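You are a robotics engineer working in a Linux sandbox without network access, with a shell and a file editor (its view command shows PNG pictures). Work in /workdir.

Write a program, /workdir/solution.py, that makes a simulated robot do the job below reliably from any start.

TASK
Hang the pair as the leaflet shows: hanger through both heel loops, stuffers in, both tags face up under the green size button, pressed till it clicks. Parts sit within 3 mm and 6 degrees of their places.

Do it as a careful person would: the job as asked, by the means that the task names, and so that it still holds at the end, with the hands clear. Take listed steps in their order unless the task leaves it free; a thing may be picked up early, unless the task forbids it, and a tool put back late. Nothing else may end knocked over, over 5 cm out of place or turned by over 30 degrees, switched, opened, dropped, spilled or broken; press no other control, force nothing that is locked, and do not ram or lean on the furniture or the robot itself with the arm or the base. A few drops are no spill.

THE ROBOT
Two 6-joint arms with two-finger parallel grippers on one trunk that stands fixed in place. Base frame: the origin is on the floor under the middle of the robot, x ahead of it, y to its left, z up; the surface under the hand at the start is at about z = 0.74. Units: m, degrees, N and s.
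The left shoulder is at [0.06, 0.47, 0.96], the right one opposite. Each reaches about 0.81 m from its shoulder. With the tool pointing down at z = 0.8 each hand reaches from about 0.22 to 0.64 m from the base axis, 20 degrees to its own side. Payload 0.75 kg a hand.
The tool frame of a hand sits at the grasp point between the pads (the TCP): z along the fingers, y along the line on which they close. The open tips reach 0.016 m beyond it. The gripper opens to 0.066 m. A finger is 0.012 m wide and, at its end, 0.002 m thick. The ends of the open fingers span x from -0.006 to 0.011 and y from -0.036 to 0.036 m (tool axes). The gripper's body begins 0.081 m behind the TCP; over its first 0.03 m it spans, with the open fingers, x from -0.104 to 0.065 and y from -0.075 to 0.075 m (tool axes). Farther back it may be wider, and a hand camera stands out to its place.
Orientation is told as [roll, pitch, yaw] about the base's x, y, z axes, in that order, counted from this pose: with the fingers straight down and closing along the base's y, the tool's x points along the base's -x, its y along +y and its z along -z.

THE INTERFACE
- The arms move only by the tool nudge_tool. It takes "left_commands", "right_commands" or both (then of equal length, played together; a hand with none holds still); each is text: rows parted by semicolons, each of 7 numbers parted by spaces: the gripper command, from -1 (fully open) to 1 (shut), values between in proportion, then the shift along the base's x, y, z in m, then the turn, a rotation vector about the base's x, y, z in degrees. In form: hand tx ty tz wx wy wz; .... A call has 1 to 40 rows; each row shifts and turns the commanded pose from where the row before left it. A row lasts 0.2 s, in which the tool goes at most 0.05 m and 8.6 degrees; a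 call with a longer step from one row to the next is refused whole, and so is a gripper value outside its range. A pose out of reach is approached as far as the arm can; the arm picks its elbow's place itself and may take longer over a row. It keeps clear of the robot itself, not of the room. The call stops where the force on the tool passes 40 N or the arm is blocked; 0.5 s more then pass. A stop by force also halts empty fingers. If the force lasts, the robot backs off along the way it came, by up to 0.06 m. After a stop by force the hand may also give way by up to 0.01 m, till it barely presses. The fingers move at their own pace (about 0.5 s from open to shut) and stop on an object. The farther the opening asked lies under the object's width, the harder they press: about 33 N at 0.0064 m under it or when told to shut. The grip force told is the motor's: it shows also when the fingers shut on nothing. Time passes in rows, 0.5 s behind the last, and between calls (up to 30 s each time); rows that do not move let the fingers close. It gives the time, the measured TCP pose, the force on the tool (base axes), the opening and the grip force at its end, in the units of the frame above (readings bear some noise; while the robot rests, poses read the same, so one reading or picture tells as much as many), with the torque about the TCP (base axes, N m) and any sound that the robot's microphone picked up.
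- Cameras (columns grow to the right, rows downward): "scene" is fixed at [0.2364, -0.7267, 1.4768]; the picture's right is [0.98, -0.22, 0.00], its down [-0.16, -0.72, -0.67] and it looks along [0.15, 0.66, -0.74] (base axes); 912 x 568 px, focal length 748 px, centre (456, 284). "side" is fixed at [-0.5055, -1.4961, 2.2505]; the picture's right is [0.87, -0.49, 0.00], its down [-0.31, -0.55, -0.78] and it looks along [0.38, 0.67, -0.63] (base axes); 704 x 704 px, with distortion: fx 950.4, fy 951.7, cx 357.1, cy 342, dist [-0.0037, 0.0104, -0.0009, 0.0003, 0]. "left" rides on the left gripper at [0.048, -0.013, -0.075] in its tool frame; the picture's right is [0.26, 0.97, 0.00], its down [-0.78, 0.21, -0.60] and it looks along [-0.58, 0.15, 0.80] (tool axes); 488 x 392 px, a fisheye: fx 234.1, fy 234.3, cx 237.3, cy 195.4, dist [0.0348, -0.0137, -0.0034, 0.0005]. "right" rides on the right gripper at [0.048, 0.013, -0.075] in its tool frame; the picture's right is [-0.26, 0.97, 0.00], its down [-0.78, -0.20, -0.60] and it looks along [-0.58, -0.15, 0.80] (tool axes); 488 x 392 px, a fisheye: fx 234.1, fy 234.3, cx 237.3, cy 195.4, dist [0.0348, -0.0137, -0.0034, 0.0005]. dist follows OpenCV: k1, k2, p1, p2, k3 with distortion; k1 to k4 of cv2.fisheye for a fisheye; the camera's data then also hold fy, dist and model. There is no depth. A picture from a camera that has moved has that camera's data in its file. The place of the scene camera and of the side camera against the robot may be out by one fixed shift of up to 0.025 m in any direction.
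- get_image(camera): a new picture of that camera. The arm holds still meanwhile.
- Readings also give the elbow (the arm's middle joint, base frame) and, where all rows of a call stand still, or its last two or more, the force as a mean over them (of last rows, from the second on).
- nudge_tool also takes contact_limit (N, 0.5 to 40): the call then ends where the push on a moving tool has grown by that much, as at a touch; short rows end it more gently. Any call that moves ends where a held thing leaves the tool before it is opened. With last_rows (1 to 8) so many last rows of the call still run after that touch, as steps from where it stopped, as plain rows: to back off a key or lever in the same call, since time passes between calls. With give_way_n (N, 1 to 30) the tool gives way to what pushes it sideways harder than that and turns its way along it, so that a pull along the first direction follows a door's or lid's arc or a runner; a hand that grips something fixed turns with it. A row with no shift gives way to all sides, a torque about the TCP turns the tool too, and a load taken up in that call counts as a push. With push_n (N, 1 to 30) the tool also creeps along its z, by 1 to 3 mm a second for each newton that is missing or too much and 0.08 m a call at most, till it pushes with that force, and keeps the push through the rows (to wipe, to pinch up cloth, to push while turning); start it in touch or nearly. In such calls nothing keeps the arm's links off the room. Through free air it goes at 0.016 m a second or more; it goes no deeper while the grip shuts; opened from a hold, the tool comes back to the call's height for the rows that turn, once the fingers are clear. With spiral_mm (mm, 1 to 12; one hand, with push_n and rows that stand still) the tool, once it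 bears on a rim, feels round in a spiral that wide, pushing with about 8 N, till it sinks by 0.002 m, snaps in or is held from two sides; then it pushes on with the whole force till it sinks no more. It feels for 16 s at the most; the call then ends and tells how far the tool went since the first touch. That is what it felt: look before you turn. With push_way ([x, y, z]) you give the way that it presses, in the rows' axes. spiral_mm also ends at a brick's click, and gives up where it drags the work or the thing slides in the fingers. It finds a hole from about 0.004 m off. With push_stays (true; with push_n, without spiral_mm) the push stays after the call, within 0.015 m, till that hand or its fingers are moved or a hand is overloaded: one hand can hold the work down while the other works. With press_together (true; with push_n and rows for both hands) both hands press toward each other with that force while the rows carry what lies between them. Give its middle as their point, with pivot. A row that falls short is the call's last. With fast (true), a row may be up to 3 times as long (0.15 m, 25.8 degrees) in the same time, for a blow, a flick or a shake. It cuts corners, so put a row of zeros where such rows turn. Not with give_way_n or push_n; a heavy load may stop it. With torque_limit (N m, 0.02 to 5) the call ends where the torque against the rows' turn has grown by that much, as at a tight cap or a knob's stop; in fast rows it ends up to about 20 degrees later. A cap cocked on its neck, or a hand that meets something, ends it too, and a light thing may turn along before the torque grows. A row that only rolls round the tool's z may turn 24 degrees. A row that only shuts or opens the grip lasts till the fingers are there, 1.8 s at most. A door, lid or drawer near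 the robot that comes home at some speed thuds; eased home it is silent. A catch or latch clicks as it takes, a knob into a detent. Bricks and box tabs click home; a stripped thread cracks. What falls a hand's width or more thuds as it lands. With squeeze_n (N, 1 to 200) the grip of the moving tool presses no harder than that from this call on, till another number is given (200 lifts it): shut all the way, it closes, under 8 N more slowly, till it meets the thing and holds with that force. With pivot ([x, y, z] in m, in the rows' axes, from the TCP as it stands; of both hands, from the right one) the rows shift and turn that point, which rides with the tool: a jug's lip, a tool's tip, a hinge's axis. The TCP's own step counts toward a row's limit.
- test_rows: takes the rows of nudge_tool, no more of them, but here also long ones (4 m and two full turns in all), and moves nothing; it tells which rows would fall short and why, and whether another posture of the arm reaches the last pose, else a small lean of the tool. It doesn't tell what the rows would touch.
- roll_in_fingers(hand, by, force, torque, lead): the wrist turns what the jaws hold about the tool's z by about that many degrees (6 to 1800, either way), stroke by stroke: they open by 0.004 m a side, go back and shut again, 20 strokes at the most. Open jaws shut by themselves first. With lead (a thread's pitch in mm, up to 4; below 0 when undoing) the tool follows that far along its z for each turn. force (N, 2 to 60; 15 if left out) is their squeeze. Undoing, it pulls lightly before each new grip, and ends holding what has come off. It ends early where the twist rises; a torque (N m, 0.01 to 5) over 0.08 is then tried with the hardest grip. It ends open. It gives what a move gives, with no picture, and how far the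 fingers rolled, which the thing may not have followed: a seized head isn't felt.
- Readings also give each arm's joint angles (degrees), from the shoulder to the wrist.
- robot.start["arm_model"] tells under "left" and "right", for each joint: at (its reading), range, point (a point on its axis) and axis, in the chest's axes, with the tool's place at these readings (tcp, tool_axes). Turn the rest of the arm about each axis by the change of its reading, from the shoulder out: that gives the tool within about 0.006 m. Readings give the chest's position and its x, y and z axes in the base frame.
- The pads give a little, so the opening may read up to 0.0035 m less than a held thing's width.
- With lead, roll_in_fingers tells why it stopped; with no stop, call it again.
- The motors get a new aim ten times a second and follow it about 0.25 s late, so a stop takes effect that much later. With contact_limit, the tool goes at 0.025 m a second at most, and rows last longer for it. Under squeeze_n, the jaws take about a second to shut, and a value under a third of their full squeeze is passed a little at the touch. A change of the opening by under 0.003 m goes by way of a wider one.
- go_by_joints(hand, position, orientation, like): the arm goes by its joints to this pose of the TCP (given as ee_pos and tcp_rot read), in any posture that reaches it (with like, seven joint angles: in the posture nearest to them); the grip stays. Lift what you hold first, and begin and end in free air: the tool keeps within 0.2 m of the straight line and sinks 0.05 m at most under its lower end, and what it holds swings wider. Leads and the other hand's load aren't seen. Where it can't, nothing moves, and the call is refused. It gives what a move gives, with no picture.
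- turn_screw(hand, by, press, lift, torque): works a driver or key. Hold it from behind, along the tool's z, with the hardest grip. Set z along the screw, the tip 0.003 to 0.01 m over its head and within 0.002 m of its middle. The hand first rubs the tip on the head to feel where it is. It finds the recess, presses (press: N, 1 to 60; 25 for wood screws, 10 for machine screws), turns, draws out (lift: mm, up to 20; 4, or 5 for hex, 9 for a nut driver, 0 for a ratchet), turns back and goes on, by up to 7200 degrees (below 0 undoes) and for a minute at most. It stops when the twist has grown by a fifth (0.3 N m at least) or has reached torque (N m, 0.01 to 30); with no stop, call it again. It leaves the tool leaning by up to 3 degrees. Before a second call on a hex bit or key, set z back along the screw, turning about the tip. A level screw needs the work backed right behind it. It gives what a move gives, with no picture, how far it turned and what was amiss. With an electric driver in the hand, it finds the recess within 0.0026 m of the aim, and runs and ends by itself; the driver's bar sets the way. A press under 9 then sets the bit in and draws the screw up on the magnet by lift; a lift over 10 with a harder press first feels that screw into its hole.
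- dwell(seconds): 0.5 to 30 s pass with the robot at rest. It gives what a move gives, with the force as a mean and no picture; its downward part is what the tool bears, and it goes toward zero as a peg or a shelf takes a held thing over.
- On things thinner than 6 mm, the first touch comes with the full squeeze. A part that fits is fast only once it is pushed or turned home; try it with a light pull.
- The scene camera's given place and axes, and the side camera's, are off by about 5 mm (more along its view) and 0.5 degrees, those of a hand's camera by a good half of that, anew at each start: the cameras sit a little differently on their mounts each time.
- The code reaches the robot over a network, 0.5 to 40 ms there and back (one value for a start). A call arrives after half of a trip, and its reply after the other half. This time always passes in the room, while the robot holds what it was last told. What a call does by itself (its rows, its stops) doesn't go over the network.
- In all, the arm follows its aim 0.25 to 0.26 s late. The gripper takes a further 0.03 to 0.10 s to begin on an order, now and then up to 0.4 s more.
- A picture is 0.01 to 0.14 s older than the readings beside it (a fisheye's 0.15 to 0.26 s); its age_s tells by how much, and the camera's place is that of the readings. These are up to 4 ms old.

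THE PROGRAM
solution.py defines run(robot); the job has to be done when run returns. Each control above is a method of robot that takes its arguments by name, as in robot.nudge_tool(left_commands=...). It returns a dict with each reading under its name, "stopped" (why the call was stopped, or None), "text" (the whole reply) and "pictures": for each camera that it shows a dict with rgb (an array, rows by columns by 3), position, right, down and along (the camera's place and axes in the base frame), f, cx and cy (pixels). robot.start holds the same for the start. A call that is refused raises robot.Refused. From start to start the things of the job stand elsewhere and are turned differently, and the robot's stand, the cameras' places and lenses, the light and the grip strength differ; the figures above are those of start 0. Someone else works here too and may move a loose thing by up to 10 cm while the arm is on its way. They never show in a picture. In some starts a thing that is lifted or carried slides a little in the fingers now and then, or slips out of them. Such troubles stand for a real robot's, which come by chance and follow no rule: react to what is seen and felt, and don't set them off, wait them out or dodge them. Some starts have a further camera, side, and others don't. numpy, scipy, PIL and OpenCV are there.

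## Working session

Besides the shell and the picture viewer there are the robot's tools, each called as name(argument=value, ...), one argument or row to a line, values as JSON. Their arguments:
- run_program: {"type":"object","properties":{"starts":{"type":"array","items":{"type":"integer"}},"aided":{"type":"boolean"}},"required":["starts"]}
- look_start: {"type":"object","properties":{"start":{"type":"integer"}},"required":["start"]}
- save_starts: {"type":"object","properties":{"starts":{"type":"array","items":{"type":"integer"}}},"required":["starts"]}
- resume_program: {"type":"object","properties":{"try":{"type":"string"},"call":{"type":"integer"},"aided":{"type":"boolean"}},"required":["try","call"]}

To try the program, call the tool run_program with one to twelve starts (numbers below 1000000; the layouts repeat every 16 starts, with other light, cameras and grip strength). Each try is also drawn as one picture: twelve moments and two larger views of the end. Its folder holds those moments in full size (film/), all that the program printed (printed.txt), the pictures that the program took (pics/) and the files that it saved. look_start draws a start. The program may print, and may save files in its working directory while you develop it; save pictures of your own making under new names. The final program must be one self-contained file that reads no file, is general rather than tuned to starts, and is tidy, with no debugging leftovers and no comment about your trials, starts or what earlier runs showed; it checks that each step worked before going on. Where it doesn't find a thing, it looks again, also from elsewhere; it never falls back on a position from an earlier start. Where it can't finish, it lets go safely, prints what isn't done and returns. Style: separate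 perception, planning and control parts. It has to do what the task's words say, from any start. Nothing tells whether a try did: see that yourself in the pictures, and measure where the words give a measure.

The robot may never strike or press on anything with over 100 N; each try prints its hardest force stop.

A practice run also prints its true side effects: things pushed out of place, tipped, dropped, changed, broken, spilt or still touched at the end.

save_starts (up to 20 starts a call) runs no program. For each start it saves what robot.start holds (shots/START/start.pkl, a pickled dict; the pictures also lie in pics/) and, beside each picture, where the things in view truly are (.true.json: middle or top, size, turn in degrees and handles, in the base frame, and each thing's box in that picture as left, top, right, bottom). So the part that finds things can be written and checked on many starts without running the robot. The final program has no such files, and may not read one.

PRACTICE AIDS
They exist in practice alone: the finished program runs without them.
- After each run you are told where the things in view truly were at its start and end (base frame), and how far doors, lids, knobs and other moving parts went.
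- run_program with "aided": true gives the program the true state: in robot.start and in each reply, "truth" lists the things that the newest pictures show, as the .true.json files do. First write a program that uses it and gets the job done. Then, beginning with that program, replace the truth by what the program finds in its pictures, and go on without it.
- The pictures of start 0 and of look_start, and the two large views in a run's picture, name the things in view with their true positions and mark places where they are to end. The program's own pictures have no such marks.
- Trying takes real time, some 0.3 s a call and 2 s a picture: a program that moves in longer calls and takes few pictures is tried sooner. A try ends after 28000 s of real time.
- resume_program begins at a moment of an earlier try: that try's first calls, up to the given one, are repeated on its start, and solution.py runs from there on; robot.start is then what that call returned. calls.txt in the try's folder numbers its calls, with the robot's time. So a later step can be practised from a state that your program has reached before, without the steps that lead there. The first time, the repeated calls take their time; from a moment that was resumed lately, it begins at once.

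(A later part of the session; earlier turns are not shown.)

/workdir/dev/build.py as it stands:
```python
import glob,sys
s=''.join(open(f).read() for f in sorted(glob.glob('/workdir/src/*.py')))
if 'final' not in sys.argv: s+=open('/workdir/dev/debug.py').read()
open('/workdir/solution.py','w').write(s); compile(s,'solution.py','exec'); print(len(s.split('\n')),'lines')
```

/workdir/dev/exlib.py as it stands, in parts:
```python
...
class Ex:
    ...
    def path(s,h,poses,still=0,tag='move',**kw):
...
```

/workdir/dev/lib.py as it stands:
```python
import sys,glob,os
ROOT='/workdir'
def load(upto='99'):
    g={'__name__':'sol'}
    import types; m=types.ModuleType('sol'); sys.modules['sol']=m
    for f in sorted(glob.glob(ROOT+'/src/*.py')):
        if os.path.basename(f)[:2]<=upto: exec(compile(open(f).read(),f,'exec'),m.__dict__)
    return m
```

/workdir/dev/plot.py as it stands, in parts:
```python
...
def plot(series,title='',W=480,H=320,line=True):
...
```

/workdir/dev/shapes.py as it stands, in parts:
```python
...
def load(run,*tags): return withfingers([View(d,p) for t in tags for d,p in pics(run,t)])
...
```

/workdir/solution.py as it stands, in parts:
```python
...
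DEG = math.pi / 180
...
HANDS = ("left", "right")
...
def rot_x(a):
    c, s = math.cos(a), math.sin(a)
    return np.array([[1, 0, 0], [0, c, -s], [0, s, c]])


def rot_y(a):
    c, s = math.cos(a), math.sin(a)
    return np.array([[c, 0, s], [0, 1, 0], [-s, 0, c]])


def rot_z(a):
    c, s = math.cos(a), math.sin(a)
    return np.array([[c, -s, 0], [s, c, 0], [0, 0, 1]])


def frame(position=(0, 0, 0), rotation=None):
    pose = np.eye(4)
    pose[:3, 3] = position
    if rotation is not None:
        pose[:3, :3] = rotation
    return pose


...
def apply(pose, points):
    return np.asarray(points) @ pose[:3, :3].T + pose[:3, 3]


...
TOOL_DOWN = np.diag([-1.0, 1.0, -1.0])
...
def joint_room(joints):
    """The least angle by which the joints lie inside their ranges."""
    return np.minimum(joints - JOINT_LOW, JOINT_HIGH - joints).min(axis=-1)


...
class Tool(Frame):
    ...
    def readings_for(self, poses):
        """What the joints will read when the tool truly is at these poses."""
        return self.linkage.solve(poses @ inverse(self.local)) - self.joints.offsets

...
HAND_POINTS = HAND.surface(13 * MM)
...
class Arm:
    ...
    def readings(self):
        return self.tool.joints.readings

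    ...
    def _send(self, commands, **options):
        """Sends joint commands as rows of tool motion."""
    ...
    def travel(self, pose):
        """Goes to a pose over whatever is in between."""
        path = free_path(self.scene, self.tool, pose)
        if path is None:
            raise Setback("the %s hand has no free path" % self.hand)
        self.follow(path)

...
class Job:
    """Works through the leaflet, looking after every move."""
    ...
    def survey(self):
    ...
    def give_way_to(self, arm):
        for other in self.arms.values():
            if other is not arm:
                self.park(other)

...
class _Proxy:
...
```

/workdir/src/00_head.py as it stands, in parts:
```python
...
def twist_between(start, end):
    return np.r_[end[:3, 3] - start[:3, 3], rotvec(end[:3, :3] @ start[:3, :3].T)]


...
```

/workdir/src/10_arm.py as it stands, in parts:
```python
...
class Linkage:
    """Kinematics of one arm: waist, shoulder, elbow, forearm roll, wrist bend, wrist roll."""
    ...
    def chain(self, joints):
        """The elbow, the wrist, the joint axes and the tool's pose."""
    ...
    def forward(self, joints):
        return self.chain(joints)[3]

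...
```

```bash
cd /workdir; cat > dev/a7.py <<'E'
import pickle,sys,numpy as np
np.set_printoptions(suppress=True,precision=2,linewidth=200)
L=pickle.load(open('runs/009_start1/e6.pkl','rb'))
for tag,rows,r in L[:88]:
    print(tag.ljust(5),np.array(r['left_ee_pos'])*1000-[360,250,900],np.array(r['left_tcp_rot'])-[5,10,-20],np.delete(r['left_joint angles'],2),np.array(r['left_contact_force']),np.array(r['left_moment']))
E
python dev/a7.py
```

```text
0     [-0.6 -0.9  0.1] [0.1 0.2 0. ] [ 37.4  16.6 100.   -1.9  74.7  17.5] [ 2.5 -3.2  6.3] [0.17 0.34 0.07]
rzp   [-0.4  0.1 -1.1] [0.3 0.2 1.9] [ 37.2  16.7 100.1  -1.7  74.5  19.2] [ 5.8 -5.1  5.5] [ 0.29  0.24 -0.06]
rz    [-0.6  0.2 -1.3] [0.3 0.2 2. ] [ 37.1  16.7 100.2  -1.7  74.5  19.2] [ 4.6 -3.3  6. ] [ 0.29  0.16 -0.08]
rz    [-0.8  0.1 -1.5] [0.3 0.2 2.6] [ 37.1  16.7 100.2  -1.6  74.5  19.8] [ 1.9 -1.4  5. ] [ 0.2   0.16 -0.06]
rz    [-0.9  0.2 -1.6] [0.3 0.2 2.7] [ 37.1  16.8 100.2  -1.6  74.5  19.9] [1.3 0.  4.4] [ 0.22  0.12 -0.07]
rz    [-0.7  0.3 -1.9] [0.3 0.2 2.7] [ 37.1  16.8 100.2  -1.6  74.5  19.9] [ 1.  -0.4  4.4] [ 0.22  0.21 -0.1 ]
rz    [-0.7  0.3 -2. ] [0.3 0.2 2.7] [ 37.1  16.8 100.3  -1.6  74.4  19.9] [ 3.  -1.7  4.4] [ 0.3   0.21 -0.05]
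rz    [-0.8  0.4 -2.2] [0.4 0.2 2.9] [ 37.1  16.8 100.3  -1.6  74.4  20.1] [ 1.1 -1.8  4.9] [ 0.25  0.18 -0.08]
rz    [-1.2  0.  -2.3] [0.1 0.4 3.1] [ 37.   16.8 100.3  -1.3  74.4  20.1] [-4.   1.8  3.2] [0.11 0.02 0.  ]
rz    [-1.1  0.1 -2.4] [0.  0.4 3.3] [ 37.   16.8 100.3  -1.2  74.4  20.2] [-0.3  0.   3. ] [ 0.06 -0.06 -0.08]
rz    [-1.3  0.2 -2.4] [0.  0.4 3.4] [ 36.9  16.8 100.3  -1.2  74.4  20.2] [-1.  -0.4  2.7] [ 0.06 -0.06 -0.05]
rz    [-1.4  0.3 -2.5] [0.  0.4 3.4] [ 36.9  16.8 100.3  -1.2  74.4  20.2] [-0.8 -0.6  1.9] [ 0.05 -0.05 -0.04]
rz    [-1.3  0.5 -2.6] [0.1 0.4 3.5] [ 36.9  16.8 100.3  -1.2  74.4  20.3] [-0.1 -0.8  2.9] [ 0.06 -0.04 -0.06]
rz    [-1.4  0.6 -2.7] [0.1 0.4 3.9] [ 36.9  16.8 100.4  -1.2  74.4  20.7] [-0.2  0.9  3. ] [ 0.09 -0.05 -0.07]
rz    [-1.4  0.7 -2.8] [0.2 0.4 4. ] [ 36.9  16.8 100.4  -1.2  74.4  20.8] [0.3 1.4 2.9] [ 0.02 -0.05 -0.09]
rz    [-1.5  0.7 -2.9] [0.2 0.4 4.2] [ 36.9  16.8 100.4  -1.2  74.4  21. ] [ 0.3 -0.1  2.7] [ 0.06 -0.05 -0.11]
rz-   [-1.6  0.6 -3.2] [0.2 0.5 4.3] [ 36.9  16.9 100.4  -1.2  74.4  21. ] [-0.2 -0.6  2.8] [ 0.05 -0.05 -0.08]
rz-   [-1.7  0.7 -3.2] [0.2 0.5 4.3] [ 36.9  16.9 100.4  -1.2  74.5  21. ] [-6.6  3.9  0. ] [-0.27 -0.32 -0.03]
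rz-   [-1.7  0.7 -3.2] [0.2 0.5 4.3] [ 36.9  16.9 100.4  -1.1  74.5  21. ] [-3.2  2.4  2. ] [ 0.01 -0.07  0.  ]
rz-   [-1.7  0.7 -3.3] [0.2 0.5 4.3] [ 36.9  16.9 100.4  -1.1  74.5  21. ] [ 0.2 -1.   3.2] [0.06 0.1  0.  ]
rz-   [-1.8  0.7 -3.4] [0.2 0.6 4. ] [ 36.9  16.9 100.4  -1.1  74.5  20.8] [-3.9  3.7  1.3] [-0.11 -0.06  0.05]
rz-   [-1.8  0.7 -3.4] [0.2 0.6 3.9] [ 36.9  16.9 100.4  -1.2  74.5  20.7] [-4.5  2.8  2. ] [-0.1  -0.02  0.08]
rz-   [-1.7  0.7 -3.5] [0.2 0.6 3.9] [ 36.9  16.9 100.4  -1.2  74.5  20.7] [-5.1  3.2  1. ] [-0.08 -0.04  0.05]
rz-   [-1.7  0.7 -3.5] [0.1 0.6 3.5] [ 36.9  16.9 100.4  -1.2  74.5  20.3] [-4.8  2.6  1.4] [-0.07 -0.1   0.06]
rz-   [-1.7  0.7 -3.5] [0.1 0.6 3.5] [ 36.9  16.9 100.4  -1.2  74.5  20.3] [-3.5  3.3  0.8] [-0.1  -0.08  0.04]
rz-   [-1.7  0.7 -3.6] [0.1 0.7 3.2] [ 36.9  16.9 100.4  -1.2  74.5  20. ] [-4.9  3.3  0.9] [-0.13 -0.1   0.05]
rz-   [-1.7  0.7 -3.6] [0.1 0.7 3.2] [ 36.9  16.9 100.4  -1.2  74.5  20. ] [-4.3  3.8  1.6] [-0.1  -0.05  0.05]
rz-   [-1.7  0.7 -3.7] [0.1 0.7 3.2] [ 36.9  17.  100.4  -1.2  74.5  20. ] [-4.6  4.   1.4] [-0.12 -0.06  0.08]
rz-   [-1.7  0.7 -3.7] [0.  0.7 2.9] [ 36.9  17.  100.4  -1.2  74.5  19.7] [-3.7  3.3  1.8] [-0.12 -0.08  0.03]
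rz-   [-1.7  0.8 -3.7] [0.  0.7 2.9] [ 36.9  17.  100.4  -1.2  74.5  19.7] [-3.7  3.1  1.3] [-0.09 -0.07  0.05]
typ   [-0.2  3.  -3.7] [0.  0.8 2.8] [ 36.5  17.  100.4  -1.2  74.5  19.2] [ 4.1 -4.6  3.7] [0.06 0.21 0.07]
ty    [ 0.4  4.  -4.1] [0.  0.8 2.8] [ 36.4  17.  100.4  -1.2  74.5  19.1] [ 4.5 -4.8  3.8] [-0.08  0.07  0.1 ]
ty    [ 0.2  4.2 -4.2] [0.  0.8 2.8] [ 36.4  17.  100.5  -1.2  74.5  19.1] [ 6.3 -4.6  3. ] [0.02 0.07 0.05]
ty    [-0.8  5.8 -5.4] [0.3 1.  2.7] [ 36.4  17.  100.8  -1.5  74.4  19.1] [ 8.2 -6.5  4.3] [0.19 0.33 0.1 ]
ty    [-0.4  6.3 -5.6] [0.5 1.  2.7] [ 36.4  17.  100.8  -1.7  74.4  19.1] [ 7.6 -5.7  2.3] [0.12 0.24 0.09]
ty    [-0.6  6.5 -5.8] [0.5 1.  2.6] [ 36.4  17.  100.9  -1.7  74.4  19.1] [ 7.9 -5.1  2.1] [0.1  0.23 0.08]
ty    [-0.7  6.6 -5.9] [0.5 1.  2.6] [ 36.4  17.  100.9  -1.7  74.3  19.1] [ 7.8 -6.5  3.2] [0.1  0.29 0.11]
ty    [-0.9  6.8 -6.1] [0.5 1.  2.5] [ 36.4  17.  101.   -1.7  74.3  19. ] [ 7.8 -7.   2.9] [0.14 0.33 0.11]
ty    [-1.   6.9 -6.2] [0.5 1.1 2.5] [ 36.4  17.  101.   -1.7  74.3  19. ] [ 7.6 -6.3  2.8] [0.14 0.31 0.1 ]
ty    [-1.3  7.  -6.6] [0.5 1.1 2.5] [ 36.4  17.  101.1  -1.7  74.2  19. ] [ 8.9 -6.3  2.2] [0.15 0.28 0.12]
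ty    [-0.9  8.  -6.5] [0.5 1.1 2.5] [ 36.3  17.  101.1  -1.8  74.2  18.8] [ 8.1 -7.6  1.2] [0.03 0.25 0.1 ]
ty    [-1.1  8.3 -7. ] [0.5 1.1 2.5] [ 36.3  17.  101.2  -1.8  74.1  18.8] [ 8.1 -6.8  3. ] [0.15 0.3  0.05]
ty    [-1.1  8.2 -7.4] [0.5 1.1 2.5] [ 36.3  16.9 101.3  -1.8  74.1  18.8] [ 7.8 -5.8  0.9] [0.03 0.18 0.06]
ty    [-1.2  8.3 -7.5] [0.5 1.1 2.5] [ 36.3  16.9 101.3  -1.8  74.1  18.8] [ 8.7 -6.6  0.7] [0.05 0.19 0.06]
ty    [-1.1  9.  -7.6] [0.5 1.1 2.5] [ 36.1  16.9 101.3  -1.8  74.1  18.7] [ 7.6 -7.4  0.3] [-0.08  0.06  0.08]
ty-   [-1.2  9.2 -7.7] [0.6 1.2 2.5] [ 36.1  16.9 101.4  -1.8  74.1  18.7] [ 5.4 -3.6 -0.8] [-0.04  0.    0.03]
ty-   [-1.2  9.2 -7.7] [0.6 1.2 2.5] [ 36.1  16.9 101.4  -1.8  74.1  18.7] [ 4.6 -3.  -0.8] [-0.08  0.01  0.02]
ty-   [-1.3  9.3 -7.7] [0.6 1.2 2.5] [ 36.1  16.9 101.4  -1.8  74.1  18.7] [ 5.5 -4.4  1.5] [0.15 0.27 0.05]
ty-   [-1.4  9.3 -7.8] [0.6 1.2 2.5] [ 36.1  16.9 101.4  -1.8  74.1  18.7] [ 1.3  0.  -0.9] [-0.11 -0.03 -0.01]
ty-   [-1.3  9.3 -7.7] [0.6 1.2 2.5] [ 36.1  16.9 101.4  -1.8  74.1  18.7] [ 1.  -0.2 -1.7] [-0.11 -0.1   0.04]
ty-   [-1.5  9.1 -7.7] [0.6 1.2 2.4] [ 36.2  16.9 101.4  -1.8  74.1  18.7] [ 1.1 -0.6  0.5] [ 0.06  0.19 -0.04]
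ty-   [-1.6  8.9 -7.7] [0.6 1.2 2.4] [ 36.2  16.9 101.4  -1.8  74.1  18.7] [ 0.5 -0.2 -1.1] [-0.08 -0.08  0.04]
ty-   [-1.6  8.9 -7.7] [0.6 1.2 2.4] [ 36.2  16.9 101.4  -1.8  74.1  18.7] [ 1.7  0.7 -2.3] [-0.11 -0.12  0.01]
ty-   [-1.6  8.9 -7.6] [0.6 1.2 2.4] [ 36.2  16.9 101.4  -1.8  74.1  18.7] [ 1.8 -0.3 -1.5] [-0.1  -0.08 -0.03]
ty-   [-1.6  8.9 -7.5] [0.6 1.2 2.4] [ 36.2  16.9 101.4  -1.8  74.1  18.7] [ 1.6 -0.1  0.1] [ 0.07  0.15 -0.04]
ty-   [-1.7  8.7 -7.5] [0.6 1.2 2.4] [ 36.3  16.9 101.4  -1.8  74.1  18.8] [-5.2  3.8 -3.8] [-0.2  -0.24 -0.03]
ty-   [-1.7  8.5 -7.4] [0.6 1.1 2.4] [ 36.3  16.9 101.4  -1.8  74.1  18.8] [-3.8  2.5 -1.6] [-0.03 -0.03 -0.05]
ty-   [-1.6  8.4 -7.3] [0.6 1.1 2.4] [ 36.3  16.9 101.4  -1.8  74.1  18.8] [-4.1  2.9 -1.1] [-0.06 -0.02  0.01]
ty-   [-2.2  7.2 -7.2] [0.6 1.1 2.4] [ 36.5  16.9 101.3  -1.8  74.1  19. ] [-4.8  3.3 -1.5] [-0.04 -0.09 -0.04]
rxp   [-2.7  7.7 -4. ] [2.2 1.3 2.7] [ 37.1  17.  100.7  -3.   75.4  20.2] [-12.9  11.2  -2.1] [-0.27 -0.25 -0.01]
rx    [-2.7  7.8 -4.2] [2.6 1.4 2.9] [ 37.3  17.1 100.6  -3.3  75.6  20.6] [-12.8  11.1  -1. ] [-0.32 -0.22 -0.03]
rx    [-2.9  7.3 -4.2] [2.7 1.4 2.9] [ 37.4  17.1 100.5  -3.4  75.7  20.8] [-11.7  10.2  -1.3] [-0.34 -0.21 -0.03]
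rx    [-3.  7. -4.] [2.7 1.3 2.9] [ 37.4  17.2 100.5  -3.4  75.7  20.8] [-11.6   9.5  -1.3] [-0.26 -0.21 -0.03]
rx    [-2.9  7.3 -4. ] [3.1 1.4 3. ] [ 37.5  17.2 100.4  -3.7  75.9  21. ] [-12.7  11.1  -1.5] [-0.33 -0.22 -0.01]
rx    [-3.   7.4 -3.9] [3.1 1.5 3.1] [ 37.5  17.3 100.3  -3.7  76.1  21.1] [-13.5  11.   -1.1] [-0.26 -0.29 -0.08]
rx    [-2.8  7.3 -3.8] [3.1 1.5 3. ] [ 37.6  17.4 100.2  -3.7  76.1  21.1] [-12.1  10.1  -2.1] [-0.16 -0.29 -0.06]
rx    [-3.2  6.9 -3.7] [3.5 1.6 3.1] [ 37.8  17.4 100.1  -4.   76.3  21.4] [-12.9  10.2  -0.5] [-0.31 -0.22  0.01]
rx    [-3.1  6.8 -3.7] [3.5 1.5 3.1] [ 37.8  17.5 100.1  -4.   76.3  21.4] [-11.9   9.3  -1. ] [-0.33 -0.17 -0.01]
rx    [-2.9  6.7 -3.6] [3.5 1.5 3.1] [ 37.8  17.5 100.   -4.   76.3  21.4] [-11.4   8.6  -0.3] [-0.28 -0.17  0.02]
rx    [-2.7  7.1 -3.6] [3.9 1.5 3.2] [ 37.9  17.5 100.   -4.3  76.5  21.7] [-9.6  8.6 -0.6] [-0.35 -0.2  -0.03]
rx    [-2.8  7.2 -3.6] [3.9 1.6 3.2] [ 37.9  17.5 100.   -4.3  76.6  21.7] [-13.4  11.6  -1.3] [-0.32 -0.22  0.01]
rx    [-2.8  7.3 -4.3] [4.4 2.  3.3] [38.  18.  99.6 -4.5 77.1 21.9] [-14.   10.8  -1.5] [-0.31 -0.17  0.01]
rx    [-2.7  7.2 -4.3] [4.4 2.  3.3] [38.  18.  99.5 -4.6 77.2 21.9] [-12.4   9.5  -1.3] [-0.29 -0.27  0.02]
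rx    [-2.5  7.1 -4.2] [4.4 2.  3.3] [38.  18.  99.4 -4.6 77.2 21.9] [-12.1  10.6  -0.7] [-0.27 -0.23  0.02]
rx-   [-2.4  7.  -4.1] [4.4 2.  3.3] [38.  18.  99.4 -4.6 77.2 21.9] [-10.6   8.8  -0.4] [-0.28 -0.2   0.01]
rx-   [-2.3  6.9 -4.1] [4.4 2.  3.3] [38.  18.  99.4 -4.6 77.2 21.9] [-10.1   8.8  -0.3] [-0.3  -0.21  0.01]
rx-   [-2.   6.9 -4. ] [4.4 1.9 3.3] [38.  18.1 99.4 -4.6 77.1 21.9] [-2.5  1.8  0.2] [0.12 0.05 0.01]
rx-   [-2.   6.9 -4.1] [4.4 1.9 3.3] [38.  18.1 99.4 -4.6 77.1 21.9] [-1.2  2.7  0.6] [0.06 0.06 0.  ]
rx-   [-2.7  5.8 -4.2] [4.  2.1 3.2] [38.  18.1 99.3 -4.2 77.1 21.7] [-2.3  1.   1.3] [0.22 0.08 0.  ]
rx-   [-2.3  6.2 -4.3] [4.  2.1 3.2] [37.9 18.1 99.3 -4.2 77.1 21.6] [-2.8  0.2  0.7] [0.26 0.15 0.  ]
rx-   [-2.3  6.2 -4.3] [4.  2.1 3.2] [37.9 18.1 99.3 -4.2 77.1 21.6] [-2.3  0.3  1.2] [ 0.21  0.12 -0.02]
rx-   [-2.2  6.2 -4.3] [4.  2.1 3.2] [37.9 18.1 99.3 -4.2 77.1 21.6] [-2.2  0.8  0.3] [0.17 0.12 0.01]
rx-   [-0.5  5.8 -5. ] [3.4 1.6 3. ] [37.7 18.1 99.4 -3.9 76.5 21.2] [ 6.8 -6.1  3.5] [ 0.33  0.22 -0.01]
rx-   [-0.6  5.9 -5.1] [3.4 1.7 3.1] [37.7 18.1 99.4 -3.9 76.5 21.2] [ 7.  -5.8  2.3] [0.28 0.14 0.  ]
rx-   [-0.7  6.  -5.2] [3.4 1.7 3.1] [37.6 18.1 99.4 -3.9 76.5 21.2] [ 5.5 -4.8  2.1] [ 0.24  0.11 -0.02]
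rx-   [-1.3  5.1 -5.5] [3.1 1.8 3. ] [37.6 18.1 99.4 -3.6 76.5 21. ] [ 2.  -2.6  1.8] [0.3  0.19 0.02]
rx-   [-1.4  5.1 -5.6] [3.1 1.9 3. ] [37.6 18.1 99.5 -3.5 76.5 21. ] [ 2.6 -3.7  1.8] [ 0.25  0.15 -0.02]
rx-   [-1.2  5.5 -5.6] [3.1 1.9 3. ] [37.6 18.1 99.5 -3.5 76.4 20.9] [ 1.6 -2.8  0.7] [ 0.1  -0.01 -0.02]
```

```bash
cd /workdir; cat > dev/e9.py <<'E'


def run(robot):
    import pickle
    raw=robot; robot=_Proxy(robot); job=Job(robot); rng=np.random.default_rng(int(raw.start['left_ee_pos'][0]*1e4))
    job.survey(); out=[]
    for h in HANDS:
        arm=job.arms[h]; job.give_way_to(arm); side=arm.tool.linkage.side; n=0
        while n<9:
            P=frame((rng.uniform(.27,.56),side*rng.uniform(-.08,.42),rng.uniform(.9,.93)),rot_z(rng.uniform(-3,3))@rot_x(rng.normal(0,.12))@rot_y(rng.uniform(-.8,.5))@TOOL_DOWN)
            if joint_room(arm.tool.readings_for(P))<4*DEG or apply(P,HAND_POINTS)[:,2].min()<.89: continue
            try: arm.travel(P)
            except Setback as e: continue
            n+=1; base=arm.command.copy()
            for k in range(6):
                if k%2==0: w=rng.choice([-1,1],6)
                else: w=-w
                c0=arm.command; c=base+w*np.array([1,2.2,1.2,1.2,1.2,1.2])*DEG; q0=arm.readings.copy()
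                arm._send([c0+(c-c0)*.7,c,c]); out.append((h,n,q0,c,arm.readings.copy()))
    pickle.dump(out,open('out.pkl','wb'))
E
python dev/build.py; cat dev/e9.py >> solution.py
```

```text
2190 lines
```

run_program(
  starts=[1,8],
)

```text
start 1: the program ran to its end; ended at 294 s after 138 calls; force stops 0; side effects: none; picture: runs/014_start1/film.png
truly, at the start (base frame, m): studded hanger middle [0.352, 0.294, 0.771], turned -81.0 degrees; kraft tag middle [0.377, 0.196, 0.763], turned -81.0 degrees; barcode tag middle [0.388, 0.132, 0.763], turned -81.0 degrees; light blue trainer middle [0.434, -0.474, 0.782], turned -94.0 degrees; pulp stuffer middle [0.261, -0.169, 0.772], turned 27.0 degrees; light blue trainer middle [0.401, -0.258, 0.782], turned -164.0 degrees; pulp stuffer middle [0.601, -0.306, 0.772], turned 46.0 degrees; green size button middle [0.263, 0.268, 0.748], turned 163.0 degrees; shoe strap middle [0.403, -0.268, 0.802], turned to -0.0 degrees (shut 0.0, open 110.0); tag rest middle [0.372, 0.231, 0.751], turned -81.0 degrees; yellow size button middle [0.47, 0.22, 0.748], turned -90.0 degrees; shoe strap middle [0.443, -0.474, 0.802], turned to -0.0 degrees (shut 0.0, open 110.0); red size button middle [0.51, 0.28, 0.748], turned -90.0 degrees; leaflet middle [0.721, 0.06, 0.873], turned -74.0 degrees
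truly, at the end (base frame, m): studded hanger middle [0.352, 0.294, 0.771], turned -81.0 degrees; kraft tag middle [0.377, 0.196, 0.763], turned -81.0 degrees; barcode tag middle [0.388, 0.132, 0.763], turned -81.0 degrees; light blue trainer middle [0.434, -0.474, 0.782], turned -94.0 degrees; pulp stuffer middle [0.261, -0.169, 0.772], turned 27.0 degrees; light blue trainer middle [0.401, -0.258, 0.782], turned -164.0 degrees; pulp stuffer middle [0.601, -0.306, 0.772], turned 46.0 degrees; green size button middle [0.263, 0.268, 0.748], turned 163.0 degrees; shoe strap middle [0.403, -0.268, 0.802], turned to -0.0 degrees (shut 0.0, open 110.0); shoe strap middle [0.443, -0.474, 0.802], turned to -0.0 degrees (shut 0.0, open 110.0); tag rest middle [0.372, 0.231, 0.751], turned -81.0 degrees
truly, parts that move: shoe strap turns from 0 (shut) to 110 (open) degrees: -0 at the start, -0 to -0 on the way, -0 at the end; shoe strap turns from 0 (shut) to 110 (open) degrees: -0 at the start, -0 to -0 on the way, -0 at the end; shoe strap turns from 0 (shut) to 110 (open) degrees: -0 at the start, -0 to -0 on the way, -0 at the end

start 8: the program ran to its end; ended at 291 s after 137 calls; force stops 0; side effects: none; picture: runs/014_start8/film.png
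truly, at the start (base frame, m): studded hanger middle [0.33, 0.369, 0.771], turned -88.0 degrees; kraft tag middle [0.342, 0.27, 0.763], turned -88.0 degrees; barcode tag middle [0.344, 0.205, 0.763], turned -88.0 degrees; light blue trainer middle [0.527, -0.42, 0.782], turned -2.0 degrees; pulp stuffer middle [0.44, -0.185, 0.772], turned -142.0 degrees; light blue trainer middle [0.267, -0.192, 0.782], turned -150.0 degrees; pulp stuffer middle [0.447, -0.394, 0.772], turned 60.0 degrees; green size button middle [0.306, 0.126, 0.748], turned -69.0 degrees; shoe strap middle [0.272, -0.2, 0.802], turned to -0.0 degrees (shut 0.0, open 110.0); yellow size button middle [0.42, 0.22, 0.748], turned -90.0 degrees; tag rest middle [0.341, 0.305, 0.751], turned -88.0 degrees; red size button middle [0.46, 0.28, 0.748], turned -90.0 degrees; shoe strap middle [0.527, -0.411, 0.802], turned to -0.0 degrees (shut 0.0, open 110.0); leaflet middle [0.7, -0.082, 0.873], turned -97.0 degrees
truly, at the end (base frame, m): studded hanger middle [0.33, 0.369, 0.771], turned -88.0 degrees; kraft tag middle [0.342, 0.27, 0.763], turned -88.0 degrees; barcode tag middle [0.344, 0.205, 0.763], turned -88.0 degrees; light blue trainer middle [0.527, -0.42, 0.782], turned -2.0 degrees; pulp stuffer middle [0.44, -0.185, 0.772], turned -142.0 degrees; light blue trainer middle [0.267, -0.192, 0.782], turned -150.0 degrees; pulp stuffer middle [0.447, -0.394, 0.772], turned 60.0 degrees; green size button middle [0.306, 0.126, 0.748], turned -69.0 degrees; shoe strap middle [0.272, -0.2, 0.802], turned to -0.0 degrees (shut 0.0, open 110.0); shoe strap middle [0.527, -0.411, 0.802], turned to -0.0 degrees (shut 0.0, open 110.0); tag rest middle [0.341, 0.305, 0.751], turned -88.0 degrees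; leaflet middle [0.7, -0.082, 0.873], turned -97.0 degrees; yellow size button middle [0.42, 0.22, 0.748], turned -90.0 degrees
truly, parts that move: shoe strap turns from 0 (shut) to 110 (open) degrees: -0 at the start, -0 to -0 on the way, -0 at the end; shoe strap turns from 0 (shut) to 110 (open) degrees: -0 at the start, -0 to -0 on the way, -0 at the end; shoe strap turns from 0 (shut) to 110 (open) degrees: -0 at the start, -0 to -0 on the way, -0 at the end
```

```bash
cd /workdir; cat > dev/a8.py <<'E'
import pickle,sys,numpy as np,cv2
sys.path.insert(0,'/workdir/dev'); from plot import plot
import lib; S=lib.load("10"); Linkage=S.Linkage
np.set_printoptions(suppress=True,precision=2,linewidth=200); D=np.pi/180
G={}
for s in (1,8):
    o=pickle.load(open('runs/014_start%d/out.pkl'%s,'rb'))
    for h in ('left','right'):
        L=Linkage(h); rows=[]
        for hh,n,q0,c,q in o:
            if hh!=h: continue
            el,wr,ax,T=L.chain(q); piv=np.array([L.shoulder,L.shoulder,el,wr,wr,wr])
            def tq(p,upto): t=np.sum(np.cross(p-piv,[0,0,-1])*ax,1); t[upto:]=0; return t
            hand=wr+T[:3,2]*.07
            g=.8*tq((L.shoulder+el)/2,2)+.75*tq((el+wr)/2,3)+1.0*tq(hand,6)
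            rows.append((g*9.8,np.sign(q-q0)*(np.abs(q-q0)>.3*D),(c-q)/D,9.8*tq(wr+T[:3,0]*.01,6)))
        G[s,h]=[np.array(x) for x in zip(*rows)]
ims=[]
for k,(g,w,l,g2) in G.items():
    ims.append(np.hstack([plot([((g[:,j] if j not in(0,5) else g[:,1] if j==0 else g2[:,5])[w[:,j]==s],l[w[:,j]==s,j]) for s in (-1,1)],'%s q%d'%(k,j),320,260,False) for j in range(6)]))
    for j in range(6):
        m=w[:,j]!=0; X=np.c_[np.ones(len(g)),g[:,j],w[:,j],w[:,j]*np.abs(g[:,j]),g2[:,j]*(j>2)][m]; b=np.linalg.lstsq(X,l[m,j],rcond=1e-6)[0]; print(k,j,np.round(b,3),'rms %.3f'%(X@b-l[m,j]).std())
cv2.imwrite('v/a2.png',np.vstack(ims))
E
python dev/a8.py
```

```text
(1, 'left') 0 [0.03 0.   0.14 0.   0.  ] rms 0.090
(1, 'left') 1 [-0.68 -0.08  0.51  0.08  0.  ] rms 0.189
(1, 'left') 2 [ 1.96 -0.7   0.92 -0.13  0.  ] rms 0.379
(1, 'left') 3 [-0.02 -0.58  0.16  0.1   0.5 ] rms 0.132
(1, 'left') 4 [ 0.28  0.04  0.29 -0.6  -0.39] rms 0.265
(1, 'left') 5 [-0.03 -0.    0.11 -0.    0.72] rms 0.185
(1, 'right') 0 [0.   0.   0.13 0.   0.  ] rms 0.114
(1, 'right') 1 [ 0.11 -0.17  0.61  0.06  0.  ] rms 0.153
(1, 'right') 2 [-1.07  0.15  0.67 -0.07  0.  ] rms 0.247
(1, 'right') 3 [-0.   -0.68  0.14 -0.15 -0.5 ] rms 0.155
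(1, 'right') 4 [ 0.02 -0.7   0.2  -0.22  0.81] rms 0.170
(1, 'right') 5 [-0.   -0.    0.15 -0.    9.37] rms 0.205
(8, 'left') 0 [-0.01  0.    0.15  0.    0.  ] rms 0.162
(8, 'left') 1 [-0.41 -0.11  0.45  0.08  0.  ] rms 0.326
(8, 'left') 2 [ 0.75 -0.35  0.88 -0.1   0.  ] rms 0.425
(8, 'left') 3 [ 0.02 -0.6   0.12 -0.01  0.59] rms 0.240
(8, 'left') 4 [ 0.23 -0.19  0.25 -0.46  2.25] rms 0.295
(8, 'left') 5 [ 0.   -0.    0.08 -0.   -2.01] rms 0.283
(8, 'right') 0 [-0.06  0.    0.13  0.    0.  ] rms 0.209
(8, 'right') 1 [-0.3  -0.13  0.61  0.07  0.  ] rms 0.275
(8, 'right') 2 [ 2.33 -0.75  2.63 -0.63  0.  ] rms 0.448
(8, 'right') 3 [ 0.01 -0.62  0.08  0.2  -1.27] rms 0.157
(8, 'right') 4 [ 0.07 -0.56  0.27 -1.01 -0.41] rms 0.388
(8, 'right') 5 [-0.04 -0.    0.09  0.    0.91] rms 0.332
```

View /workdir/v/a2.png

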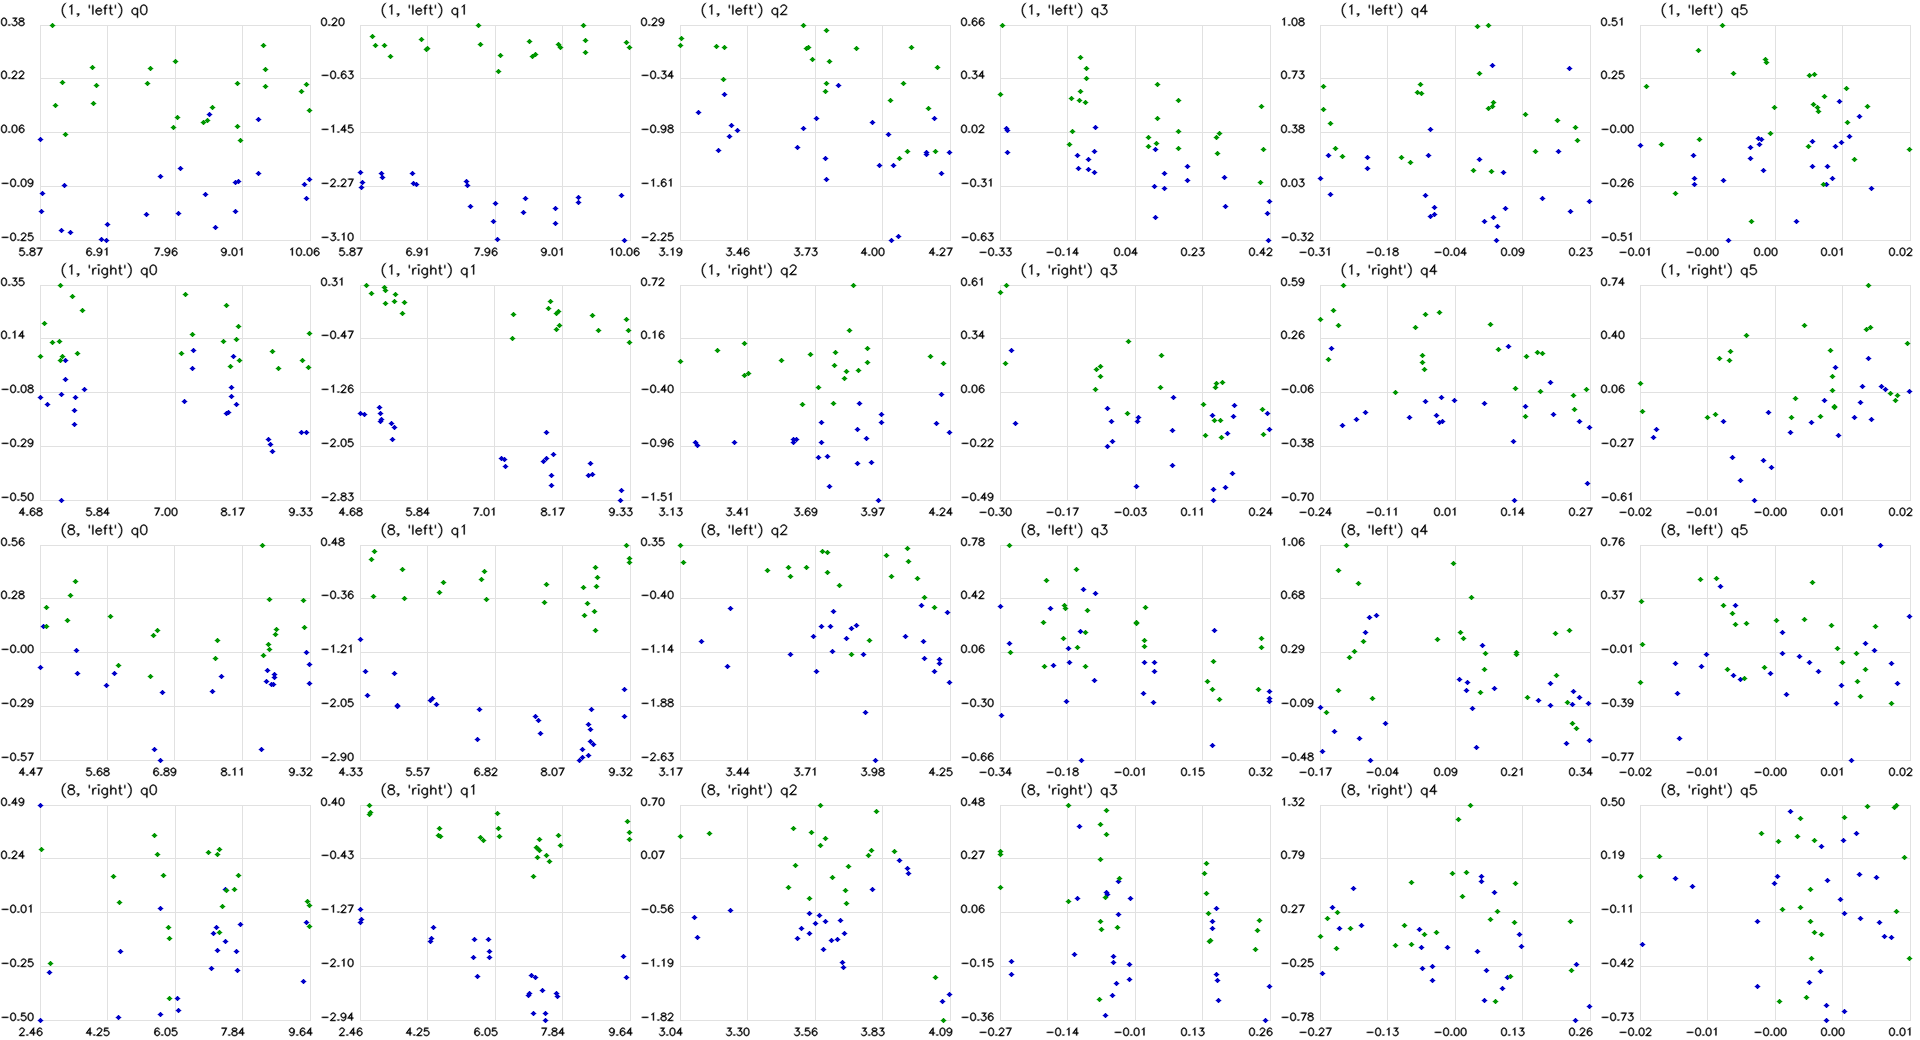

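```bash
cd /workdir; cat > dev/a9.py <<'E'
import pickle,sys,numpy as np,cv2
sys.path.insert(0,'/workdir/dev'); from plot import plot
import lib; S=lib.load("10"); Linkage=S.Linkage
np.set_printoptions(suppress=True,precision=2,linewidth=200); D=np.pi/180
ims=[]
for s in (1,8):
    o=pickle.load(open('runs/014_start%d/out.pkl'%s,'rb'))
    for h in ('left','right'):
        L=Linkage(h); rows=[]
        for hh,n,q0,c,q in o:
            if hh!=h: continue
            el,wr,ax,T=L.chain(q); piv=np.array([L.shoulder,L.shoulder,el,wr,wr,wr])
            def tq(p,upto): t=np.sum(np.cross(p-piv,[0,0,-1])*ax,1); t[upto:]=0; return t
            g=9.8*(.8*tq((L.shoulder+el)/2,2)+.75*tq((el+wr)/2,3)+1.0*tq(wr+T[:3,2]*.07,6))
            w=np.sign(q-q0); m=-g*[0,.165,.12,.6,.6,0]+w*([.13,.55,.42,.13,.18,.1]+np.abs(g)*[0,.07,0,0,0,0])
            t=S.twist_between(L.forward(c-m*D),T); rows.append(np.r_[t[:3]*1000,t[3:]/D])
        r=np.array(rows); k=np.arange(len(r))
        ims.append(np.hstack([plot([(k,r[:,j]) for j in js],'%s %s %s'%(s,h,js),800,260) for js in ((0,1,2),(3,4,5))]))
cv2.imwrite('v/a2.png',np.vstack(ims))
E
python dev/a9.py; grep TEXT runs/014*/log.txt | cut -c1-250 | head
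```

```text
(no output)
```

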